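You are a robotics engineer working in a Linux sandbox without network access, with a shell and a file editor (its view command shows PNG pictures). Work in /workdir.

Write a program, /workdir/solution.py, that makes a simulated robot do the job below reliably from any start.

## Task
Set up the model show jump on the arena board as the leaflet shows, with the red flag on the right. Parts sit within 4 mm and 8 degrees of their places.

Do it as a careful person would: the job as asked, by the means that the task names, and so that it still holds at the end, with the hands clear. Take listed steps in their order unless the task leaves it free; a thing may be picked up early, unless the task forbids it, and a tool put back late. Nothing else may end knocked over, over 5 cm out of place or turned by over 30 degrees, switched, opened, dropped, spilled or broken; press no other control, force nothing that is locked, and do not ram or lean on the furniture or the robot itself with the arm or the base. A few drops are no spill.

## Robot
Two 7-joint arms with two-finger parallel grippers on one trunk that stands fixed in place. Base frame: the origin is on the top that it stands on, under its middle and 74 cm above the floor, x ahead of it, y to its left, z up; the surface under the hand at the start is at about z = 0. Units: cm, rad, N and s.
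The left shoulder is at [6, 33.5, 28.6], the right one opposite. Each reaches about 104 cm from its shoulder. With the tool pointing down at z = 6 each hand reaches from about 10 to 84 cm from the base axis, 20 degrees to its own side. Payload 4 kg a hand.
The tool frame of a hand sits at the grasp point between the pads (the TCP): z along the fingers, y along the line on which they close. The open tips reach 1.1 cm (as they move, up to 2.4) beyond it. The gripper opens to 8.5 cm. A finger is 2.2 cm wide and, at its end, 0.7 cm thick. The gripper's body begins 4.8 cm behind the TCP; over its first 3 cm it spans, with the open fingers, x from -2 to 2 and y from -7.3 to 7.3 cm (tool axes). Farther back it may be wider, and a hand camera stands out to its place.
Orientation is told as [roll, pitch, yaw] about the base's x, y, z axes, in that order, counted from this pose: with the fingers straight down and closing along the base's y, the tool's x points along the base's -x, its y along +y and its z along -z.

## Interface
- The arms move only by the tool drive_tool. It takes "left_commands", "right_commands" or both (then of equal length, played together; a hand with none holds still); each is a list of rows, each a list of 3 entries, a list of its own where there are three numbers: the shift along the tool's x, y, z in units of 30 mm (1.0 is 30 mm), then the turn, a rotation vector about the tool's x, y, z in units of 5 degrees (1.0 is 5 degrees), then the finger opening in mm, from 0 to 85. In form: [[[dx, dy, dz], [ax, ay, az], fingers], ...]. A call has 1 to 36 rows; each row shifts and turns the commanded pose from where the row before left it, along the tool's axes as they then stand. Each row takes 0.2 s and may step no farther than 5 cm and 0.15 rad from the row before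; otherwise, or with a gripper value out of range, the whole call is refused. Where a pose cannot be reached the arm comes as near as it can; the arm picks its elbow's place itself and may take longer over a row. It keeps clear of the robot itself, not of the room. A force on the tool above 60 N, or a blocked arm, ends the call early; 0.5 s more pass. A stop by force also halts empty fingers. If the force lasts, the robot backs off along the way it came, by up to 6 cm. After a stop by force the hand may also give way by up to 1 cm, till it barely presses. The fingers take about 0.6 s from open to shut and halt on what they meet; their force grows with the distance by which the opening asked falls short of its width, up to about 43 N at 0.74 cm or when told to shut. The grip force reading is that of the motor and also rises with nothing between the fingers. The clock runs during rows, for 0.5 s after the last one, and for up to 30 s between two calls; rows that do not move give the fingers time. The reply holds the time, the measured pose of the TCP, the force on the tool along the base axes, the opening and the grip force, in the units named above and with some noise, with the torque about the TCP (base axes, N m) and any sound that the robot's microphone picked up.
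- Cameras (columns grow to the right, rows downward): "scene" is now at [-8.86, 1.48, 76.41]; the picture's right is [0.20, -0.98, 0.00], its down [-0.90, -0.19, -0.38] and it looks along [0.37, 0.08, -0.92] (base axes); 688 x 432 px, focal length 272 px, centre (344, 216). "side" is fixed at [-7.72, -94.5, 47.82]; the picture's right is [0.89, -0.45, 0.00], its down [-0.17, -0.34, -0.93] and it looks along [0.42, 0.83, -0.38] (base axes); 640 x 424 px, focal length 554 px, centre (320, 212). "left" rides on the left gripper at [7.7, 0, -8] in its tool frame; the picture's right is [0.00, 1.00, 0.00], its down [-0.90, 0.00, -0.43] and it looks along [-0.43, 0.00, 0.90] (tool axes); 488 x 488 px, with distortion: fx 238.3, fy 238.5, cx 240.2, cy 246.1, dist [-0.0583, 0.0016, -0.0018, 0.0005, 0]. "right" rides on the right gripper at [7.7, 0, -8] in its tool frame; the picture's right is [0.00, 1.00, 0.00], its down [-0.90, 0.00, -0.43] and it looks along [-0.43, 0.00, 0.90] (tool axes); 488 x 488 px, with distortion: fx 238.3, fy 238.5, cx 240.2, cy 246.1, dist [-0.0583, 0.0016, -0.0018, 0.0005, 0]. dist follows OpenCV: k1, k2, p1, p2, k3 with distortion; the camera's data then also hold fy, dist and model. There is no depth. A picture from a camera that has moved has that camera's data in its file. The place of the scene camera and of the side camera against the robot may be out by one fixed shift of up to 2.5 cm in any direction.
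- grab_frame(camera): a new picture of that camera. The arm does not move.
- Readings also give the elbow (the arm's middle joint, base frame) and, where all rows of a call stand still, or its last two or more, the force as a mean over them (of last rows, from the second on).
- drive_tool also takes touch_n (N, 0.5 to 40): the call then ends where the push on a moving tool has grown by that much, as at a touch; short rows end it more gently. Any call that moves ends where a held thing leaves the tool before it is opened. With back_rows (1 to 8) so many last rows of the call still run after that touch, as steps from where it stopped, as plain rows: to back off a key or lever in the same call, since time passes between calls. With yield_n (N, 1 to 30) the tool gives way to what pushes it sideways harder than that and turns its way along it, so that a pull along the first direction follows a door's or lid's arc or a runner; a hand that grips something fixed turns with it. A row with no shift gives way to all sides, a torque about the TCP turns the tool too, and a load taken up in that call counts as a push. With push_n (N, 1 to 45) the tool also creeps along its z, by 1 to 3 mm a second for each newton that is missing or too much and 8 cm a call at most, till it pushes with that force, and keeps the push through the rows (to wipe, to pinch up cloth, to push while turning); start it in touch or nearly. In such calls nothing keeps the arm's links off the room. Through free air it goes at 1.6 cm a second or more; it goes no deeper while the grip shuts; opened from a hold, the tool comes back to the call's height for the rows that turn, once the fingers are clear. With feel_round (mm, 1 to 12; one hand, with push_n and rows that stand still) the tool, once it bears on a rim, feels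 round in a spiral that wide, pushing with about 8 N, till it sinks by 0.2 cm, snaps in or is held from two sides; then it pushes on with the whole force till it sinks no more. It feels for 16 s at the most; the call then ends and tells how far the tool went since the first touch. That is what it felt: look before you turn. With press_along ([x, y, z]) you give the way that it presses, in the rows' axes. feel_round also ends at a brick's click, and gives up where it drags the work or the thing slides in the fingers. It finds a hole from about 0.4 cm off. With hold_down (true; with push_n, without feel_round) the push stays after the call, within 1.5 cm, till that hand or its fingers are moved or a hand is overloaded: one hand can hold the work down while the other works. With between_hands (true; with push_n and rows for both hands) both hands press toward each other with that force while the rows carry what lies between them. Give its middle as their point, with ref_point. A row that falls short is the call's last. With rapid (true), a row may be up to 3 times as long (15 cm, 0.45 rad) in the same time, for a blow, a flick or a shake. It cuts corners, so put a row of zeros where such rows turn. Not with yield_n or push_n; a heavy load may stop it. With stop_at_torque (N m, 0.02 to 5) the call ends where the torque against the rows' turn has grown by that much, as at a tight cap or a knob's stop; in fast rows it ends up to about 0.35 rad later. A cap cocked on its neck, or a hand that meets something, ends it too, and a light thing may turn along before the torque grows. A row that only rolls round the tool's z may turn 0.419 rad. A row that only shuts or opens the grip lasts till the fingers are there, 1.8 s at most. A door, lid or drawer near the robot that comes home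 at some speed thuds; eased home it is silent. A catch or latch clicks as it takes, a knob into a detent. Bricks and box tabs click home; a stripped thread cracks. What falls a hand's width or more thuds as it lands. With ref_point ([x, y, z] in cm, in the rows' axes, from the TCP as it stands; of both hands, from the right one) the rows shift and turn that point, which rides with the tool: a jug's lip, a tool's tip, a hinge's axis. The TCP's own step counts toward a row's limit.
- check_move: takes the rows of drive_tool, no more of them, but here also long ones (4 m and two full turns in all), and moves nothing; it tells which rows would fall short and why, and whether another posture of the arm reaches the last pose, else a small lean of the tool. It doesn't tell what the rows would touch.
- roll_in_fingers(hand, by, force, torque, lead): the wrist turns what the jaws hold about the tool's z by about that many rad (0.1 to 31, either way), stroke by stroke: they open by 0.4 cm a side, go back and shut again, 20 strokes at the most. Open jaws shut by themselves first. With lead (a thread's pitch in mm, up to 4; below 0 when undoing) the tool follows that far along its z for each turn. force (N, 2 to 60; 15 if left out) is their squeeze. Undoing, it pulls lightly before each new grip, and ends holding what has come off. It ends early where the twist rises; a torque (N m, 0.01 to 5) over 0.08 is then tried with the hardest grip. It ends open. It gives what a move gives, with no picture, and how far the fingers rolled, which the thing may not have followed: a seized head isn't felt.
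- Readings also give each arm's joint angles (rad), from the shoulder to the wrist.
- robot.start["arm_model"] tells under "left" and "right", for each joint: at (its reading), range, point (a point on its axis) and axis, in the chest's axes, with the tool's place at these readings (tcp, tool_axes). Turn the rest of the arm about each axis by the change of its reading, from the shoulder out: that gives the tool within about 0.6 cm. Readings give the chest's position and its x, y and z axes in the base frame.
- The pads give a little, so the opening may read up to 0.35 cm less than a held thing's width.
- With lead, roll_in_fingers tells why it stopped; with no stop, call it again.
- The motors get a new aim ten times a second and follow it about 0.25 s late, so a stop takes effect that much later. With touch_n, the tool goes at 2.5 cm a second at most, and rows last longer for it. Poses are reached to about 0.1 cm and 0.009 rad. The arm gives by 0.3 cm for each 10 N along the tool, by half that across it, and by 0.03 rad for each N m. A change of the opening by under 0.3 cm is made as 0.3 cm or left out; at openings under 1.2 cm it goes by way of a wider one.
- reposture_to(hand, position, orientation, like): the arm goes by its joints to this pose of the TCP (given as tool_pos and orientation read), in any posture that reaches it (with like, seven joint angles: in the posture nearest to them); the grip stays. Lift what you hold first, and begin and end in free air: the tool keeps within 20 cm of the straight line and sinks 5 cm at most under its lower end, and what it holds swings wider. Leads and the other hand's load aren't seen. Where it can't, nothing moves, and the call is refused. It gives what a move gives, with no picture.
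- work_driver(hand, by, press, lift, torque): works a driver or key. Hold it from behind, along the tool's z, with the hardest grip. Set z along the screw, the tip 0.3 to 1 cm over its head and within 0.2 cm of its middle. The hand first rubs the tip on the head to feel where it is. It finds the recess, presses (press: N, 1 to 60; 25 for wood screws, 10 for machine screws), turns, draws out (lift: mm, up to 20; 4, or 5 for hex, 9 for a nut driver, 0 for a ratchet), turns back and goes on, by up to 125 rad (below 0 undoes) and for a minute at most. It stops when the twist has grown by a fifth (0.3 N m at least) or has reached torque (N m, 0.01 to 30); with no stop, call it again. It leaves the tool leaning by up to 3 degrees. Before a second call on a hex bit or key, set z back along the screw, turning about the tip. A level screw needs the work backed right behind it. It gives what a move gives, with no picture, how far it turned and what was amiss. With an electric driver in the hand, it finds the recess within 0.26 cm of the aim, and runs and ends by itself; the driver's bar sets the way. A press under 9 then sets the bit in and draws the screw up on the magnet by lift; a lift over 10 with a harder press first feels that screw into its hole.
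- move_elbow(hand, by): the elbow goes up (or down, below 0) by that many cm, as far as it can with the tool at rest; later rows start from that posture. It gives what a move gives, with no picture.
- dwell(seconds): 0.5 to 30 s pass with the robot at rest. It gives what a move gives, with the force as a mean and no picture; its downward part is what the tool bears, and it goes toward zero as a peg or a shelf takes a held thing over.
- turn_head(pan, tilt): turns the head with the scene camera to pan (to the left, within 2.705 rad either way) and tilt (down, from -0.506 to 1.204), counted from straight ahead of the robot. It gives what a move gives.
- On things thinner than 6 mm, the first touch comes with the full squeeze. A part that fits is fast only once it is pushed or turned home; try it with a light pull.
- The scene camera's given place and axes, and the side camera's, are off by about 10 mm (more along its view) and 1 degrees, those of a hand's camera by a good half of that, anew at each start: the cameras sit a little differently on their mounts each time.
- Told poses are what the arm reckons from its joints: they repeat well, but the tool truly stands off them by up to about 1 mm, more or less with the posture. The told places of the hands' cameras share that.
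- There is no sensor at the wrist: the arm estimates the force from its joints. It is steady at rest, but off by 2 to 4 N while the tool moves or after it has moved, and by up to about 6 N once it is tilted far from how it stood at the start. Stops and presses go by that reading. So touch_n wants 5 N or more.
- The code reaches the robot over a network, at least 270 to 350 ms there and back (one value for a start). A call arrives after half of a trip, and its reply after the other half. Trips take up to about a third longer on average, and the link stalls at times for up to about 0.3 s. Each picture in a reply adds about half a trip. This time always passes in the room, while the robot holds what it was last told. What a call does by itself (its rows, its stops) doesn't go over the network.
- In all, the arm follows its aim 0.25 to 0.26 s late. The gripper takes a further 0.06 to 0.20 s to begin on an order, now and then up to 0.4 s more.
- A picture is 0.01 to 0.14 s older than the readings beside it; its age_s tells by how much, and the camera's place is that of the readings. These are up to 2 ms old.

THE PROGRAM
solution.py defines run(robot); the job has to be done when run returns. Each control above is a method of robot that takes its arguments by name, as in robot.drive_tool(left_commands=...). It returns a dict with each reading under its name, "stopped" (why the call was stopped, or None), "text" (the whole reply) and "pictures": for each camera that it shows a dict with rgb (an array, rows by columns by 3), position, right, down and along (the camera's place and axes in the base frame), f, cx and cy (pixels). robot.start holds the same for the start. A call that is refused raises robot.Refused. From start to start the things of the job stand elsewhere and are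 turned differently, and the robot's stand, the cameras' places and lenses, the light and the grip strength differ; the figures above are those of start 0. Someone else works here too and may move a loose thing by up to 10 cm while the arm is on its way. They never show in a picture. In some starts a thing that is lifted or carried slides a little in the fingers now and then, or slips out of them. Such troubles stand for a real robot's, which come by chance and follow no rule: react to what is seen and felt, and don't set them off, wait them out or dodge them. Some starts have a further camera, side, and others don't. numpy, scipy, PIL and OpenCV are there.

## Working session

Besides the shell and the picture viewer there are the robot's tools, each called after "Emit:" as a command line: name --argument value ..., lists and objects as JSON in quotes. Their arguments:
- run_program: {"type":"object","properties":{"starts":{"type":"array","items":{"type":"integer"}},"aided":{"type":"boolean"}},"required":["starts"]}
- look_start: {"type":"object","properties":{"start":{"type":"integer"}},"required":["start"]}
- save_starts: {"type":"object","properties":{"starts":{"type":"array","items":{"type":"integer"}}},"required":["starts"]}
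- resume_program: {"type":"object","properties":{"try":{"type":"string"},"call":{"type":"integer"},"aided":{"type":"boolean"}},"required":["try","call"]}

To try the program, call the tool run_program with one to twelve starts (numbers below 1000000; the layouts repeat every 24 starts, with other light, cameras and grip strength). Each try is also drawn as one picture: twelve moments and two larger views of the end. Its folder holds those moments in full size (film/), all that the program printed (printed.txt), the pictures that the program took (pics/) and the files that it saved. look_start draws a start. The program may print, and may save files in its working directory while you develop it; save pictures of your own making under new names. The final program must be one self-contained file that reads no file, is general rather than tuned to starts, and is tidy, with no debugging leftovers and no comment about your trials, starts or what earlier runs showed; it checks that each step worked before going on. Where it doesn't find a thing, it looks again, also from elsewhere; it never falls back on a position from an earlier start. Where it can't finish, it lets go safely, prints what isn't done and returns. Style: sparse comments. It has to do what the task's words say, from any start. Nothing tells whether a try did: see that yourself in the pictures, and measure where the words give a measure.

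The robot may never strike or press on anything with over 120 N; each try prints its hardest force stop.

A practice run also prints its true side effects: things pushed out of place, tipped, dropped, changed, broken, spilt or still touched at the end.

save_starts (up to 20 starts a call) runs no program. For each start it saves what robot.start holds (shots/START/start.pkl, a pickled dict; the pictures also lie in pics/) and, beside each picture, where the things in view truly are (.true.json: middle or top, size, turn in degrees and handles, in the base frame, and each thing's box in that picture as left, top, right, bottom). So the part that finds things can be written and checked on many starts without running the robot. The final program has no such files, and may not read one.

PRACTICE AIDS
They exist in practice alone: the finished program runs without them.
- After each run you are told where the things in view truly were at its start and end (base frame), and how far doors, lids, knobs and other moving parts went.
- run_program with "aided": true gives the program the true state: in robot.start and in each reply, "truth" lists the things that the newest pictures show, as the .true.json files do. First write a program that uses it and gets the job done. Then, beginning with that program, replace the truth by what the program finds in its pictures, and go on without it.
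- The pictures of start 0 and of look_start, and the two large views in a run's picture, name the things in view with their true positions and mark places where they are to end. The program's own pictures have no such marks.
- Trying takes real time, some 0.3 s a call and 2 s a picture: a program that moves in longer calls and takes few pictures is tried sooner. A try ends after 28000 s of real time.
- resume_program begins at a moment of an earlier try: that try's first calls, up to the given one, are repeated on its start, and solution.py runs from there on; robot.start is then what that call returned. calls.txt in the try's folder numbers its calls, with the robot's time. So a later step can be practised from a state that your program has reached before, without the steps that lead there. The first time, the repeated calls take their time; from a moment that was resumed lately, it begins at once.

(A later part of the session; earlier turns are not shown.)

```bash
cd /workdir; cat b1.py; cat fk.sh; cat fdrop.py; cat fdrop2.py
```

```text
from snaplib import *
import sys
cases=[('030_start1026',23),('030_start1026',56),('030_start1021',31),('030_start1021',79),('028_start96',35),('028_start103',57)]
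ims=[]
for r,i in cases:
    start,sn=load_snaps('runs/'+r); s=sn[i]
    job,arm,v=restore(start,s); w=job.world
    ball=min((x for x in w.slots if not x.filled),key=lambda x:np.linalg.norm((w.board@x.at-arm.tool@arm.hold)[:3,3]))
    v.robot+=ball.kind.solid.at(arm.tool@arm.hold).grown(0.15)
    focus=ball.at[:3,3]+ball.entry*Z
    marks,blocks=w.landmarks(focus),join([v.robot]+[t.solid for t in w.loose])
    T,score=settle(v,marks,w.board,blocks,0.3)
    m=match_edges(v,marks.shape,inv(v.T)@T,blocks.at(inv(v.T)),1.5)
    print(r,i,ball.name,'score %.2f'%score,len(m.p),(T-w.board)[:3,3].round(2),'strength pct',np.percentile(m.strength,[25,50,75]).round(1) if len(m.p) else None)
    im=rgb_im(v); im=cv2.resize(im,None,fx=1.3,fy=1.3,interpolation=cv2.INTER_CUBIC)
    for uv,n,o,st in zip(m.uv,m.normal,m.off,m.strength):
        u=(uv-o*n+0.5)*1.3-0.5
        cv2.circle(im,tuple(np.rint(u).astype(int)),1,(0,255,0) if abs(o)<0.9 and st>8 else (0,255,255) if abs(o)<0.9 else (0,0,255),-1)
    ims.append(im)
cv2.imwrite('v/b1.png',np.vstack([np.hstack(ims[:3]),np.hstack(ims[3:])]))
export OMP_NUM_THREADS=1 OPENBLAS_NUM_THREADS=1; (timeout 570 python fake.py 0 1 2 3 4 5 6 7 8 9 10 11 > v/f1.txt 2>&1 &  timeout 570 python fake.py 12 13 14 15 16 17 18 19 20 21 22 23 > v/f2.txt 2>&1; wait); cat v/f1.txt v/f2.txt
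"""Planner test: one part lies somewhere in a random rest; how many moves till it is placed?"""
from fake import *
def scenario(n,seed,kindname=None):
    rng=np.random.default_rng(1000*n+seed); f,job=make(n); w=job.world; job.busy=job.arms[0]
    for a in job.arms: job.park(a)
    cand=[i for i,s in enumerate(w.slots) if kindname is None or kindname in s.kind.name]
    i=int(rng.choice(cand)); kind=w.slots[i].kind
    for s in w.slots[:i]:
        s.filled=True; ts=[t for t in w.loose if t.kind is s.kind]
        if ts: w.remove(ts[0])
    ts=[t for t in w.loose if t.kind is kind]
    if not ts: return None
    for s in w.slots[i+1:]:
        if s.kind is kind and len(ts)>1: s.filled=True; w.remove(ts.pop())
    t=ts[0]; w.remove(t); a=t.T[:3,3]; b=(w.board@w.slots[i].at)[:3,3]
    for _ in range(500):
        p=a+(b-a)*rng.uniform(0.1,1)+rng.normal(0,6,3); R=kind.rests[rng.integers(len(kind.rests))]
        if kind in STANDARD.values(): R=kind.rests[1]
        if kind is WALL and rng.random()<0.6: R=kind.rests[1]
        on=(np.abs(place(inv(w.board),p)[:2])<[15.5,8]).all()
        T=flat(p[0],p[1],0,rng.uniform(0,6.3))@kind.resting(R,BOARD_TOP+0.02 if on else 0)
        if kind.solid.at(T).gap(w.things()+w.fixtures(0)+job.arms[0].kin.base+job.arms[1].kin.base,1)>=0: break
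    else: return None
    w.loose.append(Thing(kind,T,0.1)); return f,job,kind,T,on,w.slots[i]
def trial(n,seed,kindname=None):
    sc=scenario(n,seed,kindname)
    if not sc: return
    f,job,kind,T,on,goal=sc; w=job.world; log=[]; t0=time.time(); ok=False
    gap=kind.solid.at(T).gap(join(w.placed()+w.stands+[t.solid for t in w.loose[:-1]]+([] if on else [BOARD.solid.at(w.board)])),9)
    for it in range(8):
        slots=[s for s in w.slots if s.kind is kind and not s.filled]
        if not slots: ok=True; break
        try:
            plan=job.choose([t for t in w.loose if t.kind is kind],slots)
            if plan is None:
                t=[t for t in w.loose if t.kind is kind][0]; T0=t.T; f.touchy=True
                if not job.drag_clear(t): raise Trouble('no way')
                log.append('DRAG%.0f'%apart(T0,t.T)); continue
            log.append('%s%s:%s%.0f(%.1f)'%('' if plan.thing.kind is kind else plan.thing.kind.name,'' if plan.goal.kind else '>S%.0f'%plan.goal.T[2,2],plan.arm.name[0],np.degrees(np.arccos(-plan.grasp.tool[2,2])),plan.cost))
            carry(f,job,plan,log)
        except Trouble as e:
            log.append('TROUBLE %s'%e); break
    print(n,seed,'ok  ' if ok else 'FAIL',kind.name,'up',T[2,:3].round(0)+0,'board' if on else 'bench',place(inv(w.board),T[:3,3])[:2].round(),'gap %.1f'%gap,'cpu %.0f'%(time.time()-t0),' '.join(log),flush=True)
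if __name__=='__main__':
    seeds=range(int(sys.argv[1]),int(sys.argv[2])); kn=sys.argv[3] if len(sys.argv)>3 else None
    for seed in seeds:
        for n in range(24): trial(n,seed,kn)
"""Planner test: a part lies somewhere on the board; with uncovering."""
from fake import *
def scenario(n,seed,kindname):
    rng=np.random.default_rng(1000*n+seed); f,job=make(n); w=job.world; job.busy=job.arms[0]
    for a in job.arms: job.park(a)
    cand=[i for i,s in enumerate(w.slots) if i>2 and (kindname is None or kindname in s.kind.name)]
    i=int(rng.choice(cand)); kind=w.slots[i].kind
    for s in w.slots[:i]:
        s.filled=True; ts=[t for t in w.loose if t.kind is s.kind]
        if ts: w.remove(ts[0])
    ts=[t for t in w.loose if t.kind is kind]
    if not ts: return None
    for s in w.slots[i+1:]:
        if s.kind is kind and len(ts)>1: s.filled=True; w.remove(ts.pop())
    w.remove(ts[0])
    for _ in range(2000):
        p=place(w.board,[rng.uniform(-15.5,15.5),rng.uniform(-8,8),0]); R=kind.rests[rng.integers(len(kind.rests))]
        if kind in STANDARD.values(): R=kind.rests[1]
        T=flat(p[0],p[1],0,rng.uniform(0,6.3))@kind.resting(R,BOARD_TOP+0.02)
        if kind.solid.at(T).gap(w.things()+w.fixtures(0)+job.arms[0].kin.base+job.arms[1].kin.base,1)>=0: break
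    else: return None
    w.loose.append(Thing(kind,T,0.1)); return f,job,kind,T,i
def trial(n,seed,kindname=None):
    sc=scenario(n,seed,kindname)
    if not sc: return
    f,job,kind,T,i=sc; w=job.world; log=[]; t0=time.time(); ok=False
    for it in range(12):
        slots=first([s for s in step if not s.filled] for step in w.steps)
        if not slots or w.slots.index(slots[0])>i and slots[0].kind is not kind: ok=True; break
        try:
            things=[t for t in w.loose if t.kind is slots[0].kind]
            plan=job.choose(things,slots)
            if plan is None:
                t=things[0]; T0=t.T
                if job.drag_clear(t): log.append('DRAG%.0f'%apart(T0,t.T)); continue
                plan=first(map(job.uncovering,things))
            if plan is None: raise Trouble('no way')
            log.append('%s%s%s:%s%.0f'%('OFF-' if plan.thing.slot else '','' if plan.thing.kind is kind else plan.thing.kind.name,'' if plan.goal.kind else '>S%.0f'%plan.goal.T[2,2],plan.arm.name[0],np.degrees(np.arccos(-plan.grasp.tool[2,2]))))
            if plan.thing.slot: plan.thing.slot.filled=False; w.loose.append(plan.thing)
            carry(f,job,plan,log)
        except Trouble as e:
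            log.append('TROUBLE %s'%e); break
    print(n,seed,'ok  ' if ok else 'FAIL',kind.name,'up',T[2,:3].round(0)+0,place(inv(w.board),place(T,kind.middle))[:2].round(),'cpu %.0f'%(time.time()-t0),' '.join(log),flush=True)
if __name__=='__main__':
    seeds=range(int(sys.argv[1]),int(sys.argv[2])); kn=sys.argv[3] if len(sys.argv)>3 else None
    for seed in seeds:
        for n in range(24): trial(n,seed,kn)
```

```bash
cd /workdir; cat fake.py; cat src/40_kinds*; sed -n 1,60p src/10_geom.py
```

```text
"""Kinematic stand-in: tests planning and routes with the true layout."""
from truthlib import *
import truthlib, devlib
SM=pickle.load(open('/workdir/startmounts.pkl','rb'))
class Fake:
    class Refused(Exception): pass
    def __init__(s,n):
        s.start,s.tr=load_start(n); s.kin=kin_of(s.start); s.st={k:v for k,v in s.start.items() if k!='pictures'}
        s.T={h:tool_of(s.st,h) for h in HANDS}; s.clock=0; s.nrep=0; s.job=None; s.minroom=9
    def put(s,h,T,q):
        s.T[h]=T; s.st[h+'_tool_pos']=T[:3,3].tolist(); s.st[h+'_orientation']=Rotation.from_matrix(T[:3,:3]@DOWN).as_euler('xyz').tolist(); s.st[h+'_joint angles']=q.tolist()
    def drive_tool(s,**kw):
        h='left' if 'left_commands' in kw else 'right'; rows=kw[h+'_commands']; assert 1<=len(rows)<=36
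        T=s.T[h]; P=[]
        for d,a,g in rows:
            assert np.linalg.norm(d)*3<=5.0 and np.linalg.norm(a)*rad(5)<=0.15,(d,a)
            T=T@pose(np.array(d)*3,spin(np.array(a)*rad(5))); P.append(T)
        q=s.kin[h].follow(np.array(s.st[h+'_joint angles']),P); r=s.kin[h].room(q).min(); s.minroom=min(s.minroom,r)
        s.put(h,T,q[-1]); s.clock+=0.2*len(rows)+0.9
        s.st[h+'_grip_width']=max(g/10,s.width.get(h,0)); s.st['stopped']='touch' if kw.get('touch_n')==5 else None
        return s.st
    width={}
    def reposture_to(s,hand,position,orientation,like):
        s.clock+=1+np.abs(np.array(like)-s.st[hand+'_joint angles']).max()/0.33; s.nrep+=1
        s.put(hand,pose(position,Rotation.from_euler('xyz',orientation).as_matrix()@DOWN),np.array(like)); return s.st
def layout(f,n):
    things={}
    for c in f.tr:
        for t in f.tr[c]:
            if 'centre' in t and kind_of(t['name']): things[(t['name'],tuple(np.round(t['centre'],0)))]=t
    return [(kind_of(t['name']),true_pose(t)) for t in things.values()]
def make(n):
    f=Fake(n); f.width={}; job=Job(f); w=job.world
    for k,T in layout(f,n):
        if k is BOARD: w.board=T
        else:
            if k not in POLE.values() and k not in STANDARD.values(): T[2,3]=0
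            w.loose.append(Thing(k,T,0.1))
    v=View(f.start['pictures']['scene'],SM[n,'scene']); v.robot=robot_solids(f.start,f.kin,'scene').grown(0.6)
    w.see_room(v); job.overview=v
    job.margin=1.2
    for a in job.arms: job.choose_rest(a)
    return f,job
def carry(f,job,plan,log):
    arm,tool=plan.arm,plan.grasp.tool; w=job.world
    job.use(arm); arm.opening=max(plan.opening,5)
    arm.travel(backed_off(tool),job.space(arm),[tool]+lift_poses(tool))
    f.width[arm.name]=plan.grasp.width; job.study=lambda a,t,h: h; job.take(plan)
    g=plan.goal; t=g.T@plan.turn@inv(arm.hold)
    arm.travel(shifted(t,g.hover*Z),job.space(arm),[t]); arm.move(t)
    kind=arm.load.kind; arm.width=plan.grasp.width
    job.let_go(arm); f.width[arm.name]=0
    if g.kind: g.filled=True
    else: w.loose.append(Thing(kind,g.T@plan.turn,0.1))
def test(n,verbose=False):
    f,job=make(n); w=job.world; log=[]; t00=time.time()
    job.busy=job.arms[0]
    for a in job.arms: job.park(a)
    log.append('rest %s'%[a.rest.T[:2,3].round() for a in job.arms][1])
    for it in range(40):
        slots=next(filter(None,([s for s in st if not s.filled] for st in w.steps)),None)
        if slots is None: break
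        t0=time.time()
        try:
            plan=job.choose([t for t in w.loose if t.kind is slots[0].kind],slots)
            if plan is None: raise Trouble('no way')
            tilt=np.degrees(np.arccos(-plan.grasp.tool[2,2]))
            tag='%s%s:%s%.0f'%(plan.thing.kind.name.split()[-1][:4],'' if plan.goal.kind else '>STAGE',plan.arm.name[0],tilt)+('(c%.1f)'%plan.cost if plan.cost>3 else '')
            log.append(tag); r0=f.nrep
            carry(f,job,plan,log)
            if f.nrep>r0: log[-1]+='*'
            if time.time()-t0>6: log[-1]+='[%.0fs]'%(time.time()-t0)
        except Trouble as e:
            log.append('TROUBLE %s'%e); break
    print(n,'done' if slots is None else 'FAIL','sim %.0f cpu %.0f room %.2f'%(f.clock,time.time()-t00,f.minroom),' '.join(log),flush=True)
    return f,job
if __name__=='__main__':
    for n in (map(int,sys.argv[1:]) if sys.argv[1:] else range(24)): test(n)


# ---------------------------------------------------------------- the things of the job

BOARD_TOP, SOCKET_FLOOR, RECESS_FLOOR, RACK_FLOOR, CRADLE_FLOOR = 1.8, 0.6, 1.3, 0.5, 1.2
SOCKET_X, SOCKET_Y, PLANTER_X, PLANTER_Y = 13.5, {'short': 0.0, 'tall': 6.2}, 5.0, -5.5
SHOULDER, POST_TOP = {'short': 7.5, 'tall': 10.5}, {'short': 12.2, 'tall': 16.2}
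POLE_ON_CUP, FLAG_DEPTH = 0.9, 1.4
COLOURS = ('red', 'green', 'blue', 'white', 'black', 'board', 'bench', 'wood', 'other')
QUARTERS = [flat(0, 0, 0, k * np.pi / 2) for k in range(4)]
UPRIGHT, OVERTURNED = [np.eye(3)], [spin(X * np.pi)]
ON_PENNANT = [spin(Y * rad(68))]
ON_FACE, ON_END = ([spin(axis * s * np.pi / 2) for s in (1, -1)] for axis in (X, Y))


def grip(at, across, width, depth, cost=0.0):
    """Pads on both sides of a point; the tips pass it by depth."""
    return SimpleNamespace(at=np.array(at, float), across=across, width=width, depth=depth, cost=cost)


class Kind:
    """A sort of thing. Marks are coloured patches to spot it by; alike are the turns that leave it the same."""

    def __init__(self, name, shape, coats, step, marks=(), rests=UPRIGHT, grips=(), alike=QUARTERS[:1],
                 levels=(), bulk=None, hollows=()):
        self.name, self.shape, self.coats, self.marks, self.hollows = name, shape, coats, marks, hollows
        self.rests, self.grips, self.alike, self.levels = rests, grips, alike, list(levels)
        self.solid = shape.solid if bulk is None else bulk
        self.corners = self.solid.corners().reshape(-1, 3)
        self.middle = (self.corners.min(0) + self.corners.max(0)) / 2
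        self.foot = self.corners[self.corners[:, 2] < self.corners[:, 2].min() + 0.01]
        self.radius = np.linalg.norm(self.corners - self.middle, axis=1).max()
        self.long = np.ptp(self.corners, axis=0).argmax()
        self.paint(coats[0][1], step)

    def paint(self, body, step):
        """Points on the first coat's surface with their outward areas and colours; later coats cover earlier."""
        points, areas = [], []
        for c, R, h in zip(body.c, body.R, body.h):
            counts = np.ceil(2 * h / step).astype(int)
            for axis, side in itertools.product(range(3), (1, -1)):
                spans = [[side] if k == axis else (2 * np.arange(n) + 1) / n - 1 for k, n in enumerate(counts)]
                face = np.array(list(itertools.product(*spans))) * h @ R.T + c
                points.append(face)
                areas.append(np.tile(side * R[:, axis] * 4 * h.prod() / h[axis] / len(face), (len(face), 1)))
        points, areas = np.vstack(points), np.vstack(areas)
        bare = ~body.holds(points + 0.02 * unit(areas))
        if len(self.rests) == 1 and not self.grips:
            bare &= unit(areas)[:, 2] > 0.3
        self.points, self.areas = points[bare].astype('f'), areas[bare].astype('f')
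        self.colours = self.colour_of(self.points)

    def colour_of(self, points):
        colours = np.full(len(points), COLOURS.index(self.coats[0][0]))
        for colour, solid in self.coats[1:]:
            colours[solid.grown(0.01).holds(points)] = COLOURS.index(colour)
        return colours

    def nearest_rest(self, T):
        return max((R @ S[:3, :3] for R in self.rests for S in self.alike), key=lambda R: R[2] @ T[2, :3])

    def resting(self, R, level):
        """Its pose when turned by R and lying on a level, with its middle over the origin."""
        return pose(np.append(-(R @ self.middle)[:2], level - (self.corners @ R[2]).min()), R)


def make_board():
    sockets = [(s * SOCKET_X, y, 0) for s in (1, -1) for y in SOCKET_Y.values()]
    lines = [outline(33, 18, BOARD_TOP), outline(18.16, 2.36, BOARD_TOP)]
    lines += [outline(2.09, 2.09, BOARD_TOP) + at for at in sockets]
    lines += [outline(6.16, 2.36, BOARD_TOP) + (s * PLANTER_X, PLANTER_Y, 0) for s in (1, -1)]
    solid = box(33, 18, (0, BOARD_TOP))
    return Kind('board', Shape(solid, 0.45, box(1, 1, (0.5, 1)), np.vstack(lines)),
                [('bench', box(39, 24, (0, BOARD_TOP))), ('board', solid)], 3.0)


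def make_leaflet():
    upright = pose(R=spin(X * rad(60)))
    sheet = box(42.3, (0, 30.3), (-0.3, 0)).at(upright)
    shape = Shape(sheet, 1.0, box(1, 1, 0.1).at(pose(sheet.c[0], sheet.R[0])), place(upright, outline(42.3, (0, 30.3), 0)))
    return Kind('leaflet', shape, [('white', sheet)], 10.0, bulk=sheet + box(42.3, (0, 17), (0, 0.5)))


def make_wall():
    solid = box(18, 2.2, (0, 5))
    grips = [grip((x, 0, 3.4), Y, 2.2, 0.9, 0.12 * abs(x)) for x in (0, 3, -3, 6, -6)]
    grips += [grip((x, 0, 2.5), Z, 5.0, 0.8, 1 + 0.1 * abs(x)) for x in (0, 4, -4, 7, -7)]
    shape = Shape(solid, 0.4, lines=outline(18, 2.2, 4.8))
    return Kind('wall', shape, [('red', solid), ('white', box(19, 3, (4.7, 6)))], 0.75,
                [('white', (0, 0, 5)), ('red', (0, 0, 2.5))], UPRIGHT + ON_FACE[:1] + ON_END[:1] + OVERTURNED,
                grips, QUARTERS[::2])


def make_planter():
    solid = box(6.04, 2.22, (0, 2.1))
    grips = [grip((0, 0, 1.3), X, 6.0, 0.5)] + [grip((x, 0, 1.3), Y, 2.2, 0.5, 0.3 + 0.5 * abs(x)) for x in (0, 2, -2)]
    return Kind('planter', Shape(solid, 0.25), [('green', solid), ('other', box(5.6, 1.8, (1.9, 3.1)))], 0.6,
                [('green', (0, 0, 1.3))], UPRIGHT + ON_FACE[:1] + ON_END[:1] + OVERTURNED,
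                grips, QUARTERS[::2], bulk=solid + box(5.6, 1.8, (2, 3.1)))


def make_standard(size, colour):
    shoulder, top = SHOULDER[size], POST_TOP[size]
    solid = box(2, 2, (0, shoulder - 0.03)) + box(1.4, 1.4, (shoulder - 0.5, top - 0.2))
    panel = np.array([(1, -0.55, 2.35), (1, 0.55, 2.35), (1, 0.55, shoulder - 1.03), (1, -0.55, shoulder - 1.03)])
    lines = np.vstack([place(T, np.stack([panel, np.roll(panel, -1, 0)], 1)) for T in QUARTERS])
    panels = join([box(2.1, 1.1, (2.35, shoulder - 1)).at(T) for T in QUARTERS[:2]])
    shown = box(2, 2, (1.2, shoulder)) + box(1.4, 1.4, (shoulder - 0.5, top - 0.1))
    grips = [grip((0, 0, top - 1.9), axis, 1.4, 1.1) for axis in (X, Y)]
    grips += [grip((0, 0, z), axis, 2.0, 0.7, cost) for axis in (X, Y) for z, cost in ((shoulder - 1.6, 1.0), (1.5, 2.5))]
    return Kind(size + ' standard', Shape(solid, 0.25, lines=lines), [('white', shown), (colour, panels)], 0.66,
                [(colour, (0, 0, shoulder / 2 + 0.7))], UPRIGHT + ON_FACE[:1], grips, QUARTERS, [RACK_FLOOR],
                bulk=solid + box(1.2, 1.2, (top - 1, top)))


def make_cup():
    sleeve = [box((0.775, 1.09), 2.18, (0, 1.6)).at(T) for T in QUARTERS]
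    cradle = [box((1, 3.2), (s * 0.7, s * 0.93), (0, 1.35)) for s in (1, -1)] + [box((1, 3.2), 1.86, (0, 0.3))]
    bulk = box(2.18, 2.18, (0, 1.6)) + box((1, 3.2), 1.86, (0, 1.35))
    return Kind('cup', Shape(join(sleeve + cradle), 0.2), [('black', bulk)], 0.45, [('black', (1.0, 0, 0.8))],
                UPRIGHT + ON_FACE + ON_END + OVERTURNED,
                [grip((1.055, 0, 0.8), X, 4.29, 0.55), grip((0, 0, 0.8), Y, 2.18, 0.55, 0.2), grip((0, 0, 0.8), Z, 1.6, 0.55, 2)],
                bulk=bulk, hollows=[box(1.7, 1.7, (0.02, 1.58)), box((1, 3.18), 1.5, (0.2, 1.33))])


def make_pole(colour):
    core = box(24.5, 0.84, 0.84)
    rings = [[(x, 0.6 * np.cos(a), 0.6 * np.sin(a)), (x, 0.6 * np.cos(a + 0.4), 0.6 * np.sin(a + 0.4))]
             for x in np.arange(8) * 3.5 - 12.25 for a in np.arange(0, 6.2, 0.4)]
    stripes = join([box(3.5, 2, 2).at(flat(x, 0)) for x in (-7, 0, 7)])
    round_ = drum(0.56, 24.5).at(pose(R=ON_END[0]))
    shape = Shape(round_, 0.4, box(1, 0.1, 0.1), rings, [((-12.25, 0, 0), (12.25, 0, 0), 0.6)])
    grips = [grip((x, 0, 0), Y, 1.2, 0.75, 0.3 * abs(x)) for x in (0, 2.5, -2.5, 5, -5, 8, -8, 11.3, -11.3)]
    return Kind(colour + ' pole', shape, [(colour, core), ('white', stripes)], 0.7,
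                [(colour, (3.5, 0, 0)), (colour, (10.5, 0, 0))], UPRIGHT, grips, QUARTERS[::2], [CRADLE_FLOOR],
                bulk=box(24.5, 1.2, 1.2))


def make_flag(colour):
    cap = box(2.08, 2.08, (0, 1.69))
    hems = np.array([[(0.2, 0, 5.98), (3.0, 0, 4.88)], [(0.2, 0, 3.85), (3.0, 0, 4.88)]])
    cloth = [box((0, x), 0.18, (3.78 + 0.37 * x, 6.06 - 0.39 * x)) for x in (0.6, 1.2, 1.8, 2.4)]
    cloth += [beam(*(hem - inward * Z), 0.26, 0.19) for hem, inward in zip(hems, (0.14, -0.14))]
    solid = join([cap, box(0.28, 0.28, (1, 6))] + cloth)
    shape = Shape(solid, 0.2, cap, np.vstack([hems + 0.1 * Y, hems - 0.1 * Y]), [((0, 0, 1.7), (0, 0, 3.8), 0.19)])
    bulk = join([cap, box(0.4, 0.4, (1, 6)), box((0, 1.5), 0.2, (3.7, 6)), box((1.5, 3), 0.2, (4.3, 5.5))])
    return Kind(colour + ' flag', shape, [(colour, solid)], 0.55, [(colour, (0.2, 0, 1.8))], UPRIGHT + ON_FACE + ON_END[1:] + ON_PENNANT,
                [grip((0, 0, 0.9), Y, 2.09, 0.6), grip((0, 0, 0.9), X, 2.09, 0.6, 0.5)], bulk=bulk)


BOARD, LEAFLET = make_board(), make_leaflet()
WALL, PLANTER, CUP = make_wall(), make_planter(), make_cup()
STANDARD = {'short': make_standard('short', 'red'), 'tall': make_standard('tall', 'blue')}
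POLE = {'short': make_pole('red'), 'tall': make_pole('blue')}
FLAG = {1: make_flag('red'), -1: make_flag('white')}
KIT = {WALL: 1, PLANTER: 2, STANDARD['short']: 2, STANDARD['tall']: 2, CUP: 4,
       POLE['short']: 1, POLE['tall']: 1, FLAG[1]: 1, FLAG[-1]: 1}
"""Builds the model show jump on the arena board, in the leaflet's order. Units: cm, rad, N."""
import itertools
from contextlib import suppress
from functools import cache, partial
from types import SimpleNamespace

import cv2
import numpy as np
from scipy.optimize import least_squares
from scipy.spatial.transform import Rotation

X, Y, Z = np.eye(3)
DOWN = np.diag([-1.0, 1.0, -1.0])
HANDS = ('left', 'right')
rad = np.radians


class Trouble(Exception):
    """A step didn't work; the caller may look again and retry."""


class Blocked(Trouble):
    """An arm has no clear way to a pose."""


class Halt(Exception):
    """Going on would do no good."""


class Unfound(Halt):
    """A part is nowhere to be seen."""


def first(options):
    return next(filter(None, options), None)


# ---------------------------------------------------------------- geometry

def pose(p=(0, 0, 0), R=np.eye(3)):
    T = np.eye(4)
    T[:3, :3], T[:3, 3] = R, p
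    return T


def spin(vector):
    return Rotation.from_rotvec(vector).as_matrix()


def flat(x, y, z=0.0, yaw=0.0):
    return pose((x, y, z), spin(Z * yaw))


def inv(T):
    return pose(-T[:3, :3].T @ T[:3, 3], T[:3, :3].T)


def shifted(T, by):
    return pose(T[:3, 3] + by, T[:3, :3])
```

```bash
cd /workdir; cat runs/029_start1023/printed.txt | cut -c1-200; echo; cat runs/029_start1011/printed.txt | cut -c1-200; wc -l runs/029_start1023/calls.txt; tail -150 runs/029_start1023/calls.txt | cut -c1-110 | awk '{printf "%s | ", $0} NR%3==0 {print ""}' | tail -52; ls -la v/s2.pkl
```

```text
Trying again: the cup slipped out of the fingers.
Trying again: the cup slipped out of the fingers.
Trying again: no clear way for the right arm.
Trying again: no clear way for the right arm.
Trying again: no clear way for the right arm.
Trying again: no clear way for the right arm.
Trying again: no clear way for the right arm.
Trying again: no clear way for the right arm.
Trying again: no clear way for the right arm.
Stopping: no clear way for the right arm.
While withdrawing: no clear way for the right arm.
Not done: the cup on the left short standard, the red pole, the blue pole, the red flag, the white flag.

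Trying again: no clear way for the right arm.
Trying again: no clear way for the right arm.
Trying again: no clear way for the right arm.
Trying again: no clear way for the right arm.
Trying again: no clear way for the right arm.
Trying again: no clear way for the right arm.
Trying again: no clear way for the right arm.
Trying again: no clear way for the right arm.
Stopping: no clear way for the right arm.
While withdrawing: no clear way for the right arm.
Not done: the wall, the right planter, the left planter, the right short standard, the left short standard, the right tall standard, the left tall standard, the cup on the right short standard, the cu
620 runs/029_start1023/calls.txt
471 1591.8 s reposture_to | 472 1595.1 s reposture_to | 473 1598.3 s reposture_to | 
474 1600.8 s reposture_to | 475 1601.2 s grab_frame | 476 1603.6 s drive_tool | 
477 1606.7 s reposture_to | 478 1609.9 s reposture_to | 479 1612.9 s reposture_to | 
480 1616.0 s reposture_to | 481 1618.5 s reposture_to | 482 1621.2 s reposture_to | 
483 1622.4 s drive_tool | 484 1622.8 s grab_frame | 485 1627.4 s drive_tool | 
486 1627.8 s grab_frame | 487 1635.4 s reposture_to | 488 1637.8 s reposture_to | 
489 1640.3 s reposture_to | 490 1643.0 s reposture_to | 491 1646.4 s reposture_to | 
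492 1647.5 s drive_tool | 493 1647.9 s grab_frame | 494 1655.6 s drive_tool | 
495 1656.0 s grab_frame | 496 1689.4 s reposture_to | 497 1692.8 s reposture_to | 
498 1696.2 s reposture_to | 499 1699.5 s reposture_to | 500 1702.2 s reposture_to | 
501 1703.8 s drive_tool | 502 1704.2 s grab_frame | 503 1730.1 s drive_tool | 
504 1734.8 s drive_tool | 505 1737.0 s drive_tool | 506 1737.4 s grab_frame | 
507 1740.3 s drive_tool | 508 1749.1 s drive_tool | 509 1749.5 s grab_frame | 
510 1754.5 s drive_tool | 511 1755.6 s drive_tool | 512 1757.2 s drive_tool | 
513 1759.5 s drive_tool | 514 1759.9 s grab_frame | 515 1776.6 s drive_tool | 
516 1782.5 s drive_tool | 517 1782.8 s grab_frame | 518 1785.7 s reposture_to | 
519 1788.3 s reposture_to | 520 1790.9 s reposture_to | 521 1793.4 s reposture_to | 
522 1795.3 s reposture_to | 523 1795.7 s grab_frame | 524 1799.2 s drive_tool | 
525 1799.6 s grab_frame | 526 1815.5 s drive_tool | 527 1815.9 s grab_frame | 
528 1819.8 s reposture_to | 529 1823.3 s reposture_to | 530 1826.2 s reposture_to | 
531 1829.4 s reposture_to | 532 1832.5 s reposture_to | 533 1833.8 s drive_tool | 
534 1834.2 s grab_frame | 535 1838.0 s drive_tool | 536 1838.3 s grab_frame | 
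537 1843.8 s drive_tool | 538 1845.7 s reposture_to | 539 1847.9 s reposture_to | 
540 1849.9 s reposture_to | 541 1852.4 s reposture_to | 542 1853.7 s drive_tool | 
543 1854.1 s grab_frame | 544 1860.5 s drive_tool | 545 1863.2 s reposture_to | 
546 1865.7 s reposture_to | 547 1868.6 s reposture_to | 548 1871.9 s reposture_to | 
549 1873.0 s drive_tool | 550 1873.3 s grab_frame | 551 1909.8 s drive_tool | 
552 1910.2 s grab_frame | 553 1939.1 s drive_tool | 554 1943.8 s drive_tool | 
555 1945.7 s drive_tool | 556 1946.1 s grab_frame | 557 1948.8 s drive_tool | 
558 1958.8 s drive_tool | 559 1959.2 s grab_frame | 560 1964.7 s drive_tool | 
561 1965.8 s drive_tool | 562 1967.4 s drive_tool | 563 1969.7 s drive_tool | 
564 1970.1 s grab_frame | 565 1974.9 s drive_tool | 566 1975.3 s grab_frame | 
567 1977.1 s drive_tool | 568 1980.3 s reposture_to | 569 1983.3 s reposture_to | 
570 1986.4 s reposture_to | 571 1989.5 s reposture_to | 572 1991.0 s reposture_to | 
573 1992.3 s drive_tool | 574 1992.7 s grab_frame | 575 1996.5 s drive_tool | 
576 1996.8 s grab_frame | 577 2002.2 s drive_tool | 578 2004.2 s reposture_to | 
579 2006.4 s reposture_to | 580 2008.4 s reposture_to | 581 2010.9 s reposture_to | 
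582 2012.2 s drive_tool | 583 2012.6 s grab_frame | 584 2020.3 s drive_tool | 
585 2023.4 s drive_tool | 586 2023.8 s grab_frame | 587 2049.4 s drive_tool | 
588 2054.2 s reposture_to | 589 2056.6 s reposture_to | 590 2059.3 s reposture_to | 
591 2061.6 s reposture_to | 592 2064.0 s reposture_to | 593 2066.2 s reposture_to | 
594 2068.5 s reposture_to | 595 2070.1 s reposture_to | 596 2072.3 s drive_tool | 
597 2072.7 s grab_frame | 598 2091.3 s drive_tool | 599 2096.0 s drive_tool | 
600 2098.4 s drive_tool | 601 2098.8 s grab_frame | 602 2101.7 s drive_tool | 
603 2109.8 s drive_tool | 604 2110.2 s grab_frame | 605 2115.3 s drive_tool | 
606 2116.4 s drive_tool | 607 2118.1 s drive_tool | 608 2120.3 s drive_tool | 
609 2120.8 s grab_frame | 610 2137.3 s drive_tool | 611 2143.1 s drive_tool | 
612 2143.4 s grab_frame | 613 2146.3 s reposture_to | 614 2148.9 s reposture_to | 
615 2151.6 s reposture_to | 616 2154.2 s reposture_to | 617 2155.8 s reposture_to | 
618 2156.2 s grab_frame | 619 2159.5 s drive_tool | 620 2159.9 s grab_frame | ls: cannot access 'v/s2.pkl': No such file or directory
```

```bash
cd /workdir; grep -n "def settle" -A22 src/50_spot.py; sed -n 60,191p src/10_geom.py; cat k5.py
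```

```text
99:def settle(view, kind, T, blocks, slack=1.0, lean=0.004, rise=0.1):
100-    """Fits a thing that rests near T to the picture's edges; gives its pose and how well it fits."""
101-    middle = place(T, kind.middle)
102-    scale = view.f[0] / np.linalg.norm(middle - view.eye)
103-
104-    def moved(x):
105-        return pose(middle) @ nudge(x) @ pose(-middle) @ T
106-
107-    sigma = [slack, slack, rise + 10 * lean, lean, lean, 1.5 * slack / max(kind.radius, 4)]
108-    reaches = np.maximum(np.array([0.7, 0.45, 0.3, 0.15, 0, 0]) * min(slack * scale, 14), [2.5, 2.5, 2, 2, 1.5, 1.5])
109-    fit = fit_edges([(view, kind.shape, blocks)], lambda x: [inv(view.T) @ moved(x)], sigma, reaches)
110-    return moved(fit.x), fit.score[0]
111-
112-
113-def misfits(view, kind, poses, clear):
114-    """How badly each pose explains the picture, if faces that look one way, each hollow and its ground have one shade.
115-
116-    Where a pose puts flowers, any shades will do, at a fixed cost.
117-    """
118-    uv = view.project(np.vstack([place(T, kind.corners) for T in poses]))
119-    low, high = np.clip(uv.min(0) - 4, 0, view.size - 9), np.clip(uv.max(0) + 4, 8, view.size - 1)
120-    step = max(np.sqrt((high - low).prod()) / (56 if kind.radius < 4 else 90), 0.4)
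121-    grid = np.stack(np.meshgrid(*(np.arange(a, b, step) for a, b in zip(low, high))), -1)


def place(T, points):
    return np.asarray(points, float) @ T[:3, :3].T + T[:3, 3]


def rotvec(R):
    return Rotation.from_matrix(R).as_rotvec()


def angle(A, B):
    return np.linalg.norm(rotvec(A[:3, :3].T @ B[:3, :3]))


def apart(A, B):
    return np.linalg.norm(A[:3, 3] - B[:3, 3])


def heading(T):
    return np.arctan2(T[1, 0], T[0, 0])


def unit(v):
    return v / np.maximum(np.linalg.norm(v, axis=-1, keepdims=True), 1e-12)


def between(A, B, t):
    turn = rotvec(A[:3, :3].T @ B[:3, :3])
    return pose(A[:3, 3] + t * (B[:3, 3] - A[:3, 3]), A[:3, :3] @ spin(turn * t))


CORNERS = np.array(list(itertools.product((-1.0, 1.0), repeat=3)))


class Solid:
    """A union of boxes, each with a centre, axes and half sizes."""

    def __init__(self, c, R, h):
        self.c, self.R, self.h = c, R, h

    def __add__(self, other):
        return join([self, other])

    def at(self, T):
        return Solid(place(T, self.c), T[:3, :3] @ self.R, self.h)

    def grown(self, by):
        return Solid(self.c, self.R, self.h + by)

    def first(self):
        return Solid(self.c[:1], self.R[:1], self.h[:1])

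    def corners(self):
        return self.c[:, None] + np.einsum('kij,knj->kni', self.R, CORNERS * self.h[:, None])

    def local(self, points):
        return np.einsum('nki,kij->nkj', points[:, None] - self.c, self.R)

    def holds(self, points):
        return (np.abs(self.local(points)) <= self.h).all(2).any(1)

    def distance(self, points):
        return np.linalg.norm(np.maximum(np.abs(self.local(points)) - self.h, 0), axis=2).min(1)

    def crossings(self, eye, points):
        """For the line from the eye to each point: the shares of it at which it enters each slab and leaves each box."""
        start = self.local(eye[None])
        way = self.local(points) - start
        way[np.abs(way) < 1e-9] = 1e-9
        a, b = (-self.h - start) / way, (self.h - start) / way
        return np.minimum(a, b), np.maximum(a, b).min(2)

    def hides(self, eye, points, slack=0.04):
        """Whether the sight line from the eye to each point passes through a box."""
        enter, leave = self.crossings(eye, points)
        depth = np.minimum(leave, 1) - np.maximum(enter.max(2), 0)
        return (depth * np.linalg.norm(points - eye, axis=1)[:, None] > slack).any(1)

    def cast(self, eye, ways):
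        """For rays from the eye: whether each hits, where, and the normal there."""
        enter, leave = self.crossings(eye, eye + ways)
        depth = np.where(enter.max(2) < leave, enter.max(2), 1e6)
        rays, nearest = np.arange(len(ways)), depth.argmin(1)
        depth = depth[rays, nearest]
        return depth < 1e6, eye + depth[:, None] * ways, self.R[nearest, :, enter[rays, nearest].argmax(1)]

    def gap(self, other, far=6.0):
        """A lower bound on the distance to another solid; below 0 where they overlap."""
        d = other.c - self.c[:, None]
        reach = np.linalg.norm(self.h, axis=1)[:, None] + np.linalg.norm(other.h, axis=1)
        i, j = np.nonzero(np.linalg.norm(d, axis=2) < reach + far)
        if not len(i):
            return far
        A, B = self.R[i].transpose(0, 2, 1), other.R[j].transpose(0, 2, 1)
        axes = np.concatenate([A, B, np.cross(A[:, :, None], B[:, None]).reshape(-1, 9, 3)], 1)
        axes = unit(axes)
        gaps = (np.abs(axes @ d[i, j][..., None]) - np.abs(axes @ self.R[i]) @ self.h[i][..., None]
                - np.abs(axes @ other.R[j]) @ other.h[j][..., None])[..., 0]
        gaps[np.linalg.norm(axes, axis=2) < 0.5] = -np.inf
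        return min(far, gaps.max(1).min())


def join(solids):
    return Solid(*(np.concatenate([getattr(s, key) for s in solids]) for key in 'cRh'))


def lowest(solid):
    return solid.corners()[..., 2].min()


def box(x, y, z):
    """A box from its spans; a single number is a width about 0."""
    spans = np.array([(-s / 2, s / 2) if np.isscalar(s) else sorted(s) for s in (x, y, z)], float)
    return Solid(spans.mean(1)[None], np.eye(3)[None], np.ptp(spans, axis=1)[None] / 2)


def beam(a, b, width, depth=None, side=X):
    a, b = np.asarray(a, float), np.asarray(b, float)
    z = unit(b - a)
    y = np.cross(z, side)
    y = unit(y if np.linalg.norm(y) > 1e-3 else np.cross(z, Y))
    return box(width, depth or width, np.linalg.norm(b - a)).at(
        pose((a + b) / 2, np.column_stack([np.cross(y, z), y, z])))


def drum(radius, z, x=0.0, y=0.0):
    return join([box(2 * radius, 0.83 * radius, z).at(flat(x, y, 0, k * np.pi / 4)) for k in range(4)])


def rod(a, b, radius):
    along = beam(a, b, 1)
    return drum(radius, 2 * along.h[0, 2] + 1.6 * radius).at(pose(along.c[0], along.R[0]))
from rp import *
for d,ref,idx,sni in (('029_start1011','030_start1011',-1,10),('029_start1023','030_start1023',-1,100)):
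    start,sn=load_snaps('runs/'+ref); C=cam_in_tool(sn); job,_,_=restore(start,sn[sni]); arm=job.arms[1]
    v=raw_view(pics_of(d)[idx],np.eye(4)); T=v.told@inv(C); print(d,pics_of(d)[idx][-14:],T[:3,3].round(1),T[:3,2].round(2),'shoulder',arm.kin.shoulder,arm.kin.range.round(2).tolist())
    left=job.arms[0]; left.tool=left.rest.T; left.q=left.kin.solve(left.rest.T,0)[0][0]; left.width=8.5; arm.load=None; arm.width=8.5
    space=job.space(arm,high=True)
    q,room=arm.kin.solve(np.tile(T,(5,1,1)),SWINGS)
    for qq,r in zip(q,room):
        goal=next(space.postures(arm.rest.T[None]))[0][0]
        way=space.route(qq,T,goal,arm.rest.T,hand_solid(8.5),4.5)
        print('  q',qq.round(2),'room %.2f'%r,'gap %.1f'%space.arm_gap(qq[None]),'way',bool(way),'goal',goal.round(2))
    print('  postures',[(p[0].round(2).tolist(),round(c,2)) for p,c in space.postures(T[None])])
```

```bash
cd /workdir; cat ed.py; cat build.sh; cat devlib.py | head -30; cat truthlib.py | head -40; ls -la v/s2.pkl; ps aux | grep s2.py | head -4
```

```text
def sub(p,a,b,n=1):
    p='/workdir/src/'+[f for f in __import__('os').listdir('/workdir/src') if f.startswith(p)][0]
    s=open(p).read(); assert a in s,(p,a); open(p,'w').write(s.replace(a,b) if n==0 else s.replace(a,b,n))
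def cut(p,a,b,new):
    p='/workdir/src/'+[f for f in __import__('os').listdir('/workdir/src') if f.startswith(p)][0]
    s=open(p).read(); i=s.index(a); j=s.index(b,i+1) if b else len(s); open(p,'w').write(s[:i]+new+s[j:])
#!/bin/sh
# build.sh [dev]
cd /workdir; cat src/[0-9]*.py > solution.py
[ "$1" = dev ] && cat src/dev_hook.py >> solution.py
[ -n "$2" ] && cat "$2" >> solution.py
python -m py_compile solution.py && wc -l solution.py
import pickle,time,glob,json,sys
for _f in sorted(glob.glob('/workdir/src/[0-9]*.py')): exec(compile(open(_f).read(),_f,'exec'))
np.set_printoptions(precision=3,suppress=True,linewidth=160)
def tool_of(st,h): return pose(st[h+'_tool_pos'],Rotation.from_euler('xyz',st[h+'_orientation']).as_matrix()@DOWN)
def overlay(view,items,centre=None,half=None,size=600,gamma=1.0,flip=True,blocks=None):
    """items: (shape,T,colour)"""
    pts=[shown_edges(view,s,inv(view.T)@T,None if blocks is None else blocks.at(inv(view.T)))[1] for s,T,c in items]
    allp=np.vstack(pts) if pts else np.zeros((0,2))
    if centre is None: centre=(allp.min(0)+allp.max(0))/2 if len(allp) else view.size/2
    if half is None: half=np.ptp(allp,axis=0).max()/2+12 if len(allp) else 200
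    k=size/(2*half); s=-1 if flip else 1
    A=np.array([[s*k,0,size/2-s*k*centre[0]],[0,s*k,size/2-s*k*centre[1]]])
    im=cv2.warpAffine((255*(view.rgb[...,::-1]/255)**gamma).astype(np.uint8),A,(size,size),flags=cv2.INTER_CUBIC)
    for p,(sh,T,c) in zip(pts,items):
        for u in p@A[:,:2].T+A[:,2]: cv2.circle(im,(int(u[0]*16),int(u[1]*16)),16,c,-1,cv2.LINE_AA,4)
    return im
def sheet(ims,n,name='v/a.png'):
    ims=list(ims)
    while len(ims)%n: ims.append(ims[0]*0)
    cv2.imwrite('/workdir/'+name,np.vstack([np.hstack(ims[i:i+n]) for i in range(0,len(ims),n)]))
def rectify(view,T,a,b,k,ticks=1.0,gamma=1.0):
    """plane z=0 of T; a,b spans of x,y; y up"""
    xs=np.arange(a[0],a[1],1/k); ys=np.arange(b[1],b[0],-1/k)
    A,B=np.meshgrid(xs,ys)
    uv=view.project(place(T,np.stack([A,B,0*A],-1))).astype(np.float32)
    im=cv2.remap((255*(view.rgb[...,::-1]/255)**gamma).astype(np.uint8),uv[...,0],uv[...,1],cv2.INTER_CUBIC)
    for x in np.arange(np.ceil(a[0]/ticks),a[1]/ticks)*ticks:
        c=int(round((x-a[0])*k)); 
        if c<im.shape[1]: im[::4,c]=(255,0,255); cv2.putText(im,'%g'%x,(c,10),0,.35,(255,0,0))
    for y in np.arange(np.ceil(b[0]/ticks),b[1]/ticks)*ticks:
from devlib import *
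from scipy.optimize import least_squares
def kind_of(n):
    return {'arena board':BOARD,'short standard':STANDARD['short'],'tall standard':STANDARD['tall'],'jump cup':CUP,'red striped pole':POLE['short'],'blue striped pole':POLE['tall'],'brick wall':WALL,'flower planter':PLANTER,'white flag':FLAG[-1],'red flag':FLAG[1]}.get(n)
def true_pose(t):
    k=kind_of(t['name'])
    return flat(*t['centre'],rad(t['yaw']))@pose(-k.middle)
def robot_solids(st,kin,cam):
    out=[TRUNK]
    for h in HANDS:
        T=tool_of(st,h); w=st[h+'_grip_width']
        out+=[kin[h].base]
        out+=[(finger_solid(w)+PALM).at(T)] if h==cam else [hand_solid(w).at(T),kin[h].links(np.array(st[h+'_joint angles']))]
    return join(out)
def kin_of(d):
    chest=pose(d['chest position'],np.array(d['chest axes']).T)
    return {h:Kinematics(d['arm_model'][h],chest) for h in HANDS}
def load_start(s):
    d=pickle.load(open(f'/workdir/shots/{s}/start.pkl','rb')); tr={}
    for c in ('scene','left','right','side'):
        f=glob.glob(f'/workdir/shots/{s}/pics/*{c}*.true.json')
        j=json.load(open(f[0])); tr[c]=j if isinstance(j,list) else j.get('things',j)
    return d,tr
agent    11806  0.0  0.0   4320  2664 ?        S    02:22   0:00 grep s2.pyls: cannot access 'v/s2.pkl': No such file or directory
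```

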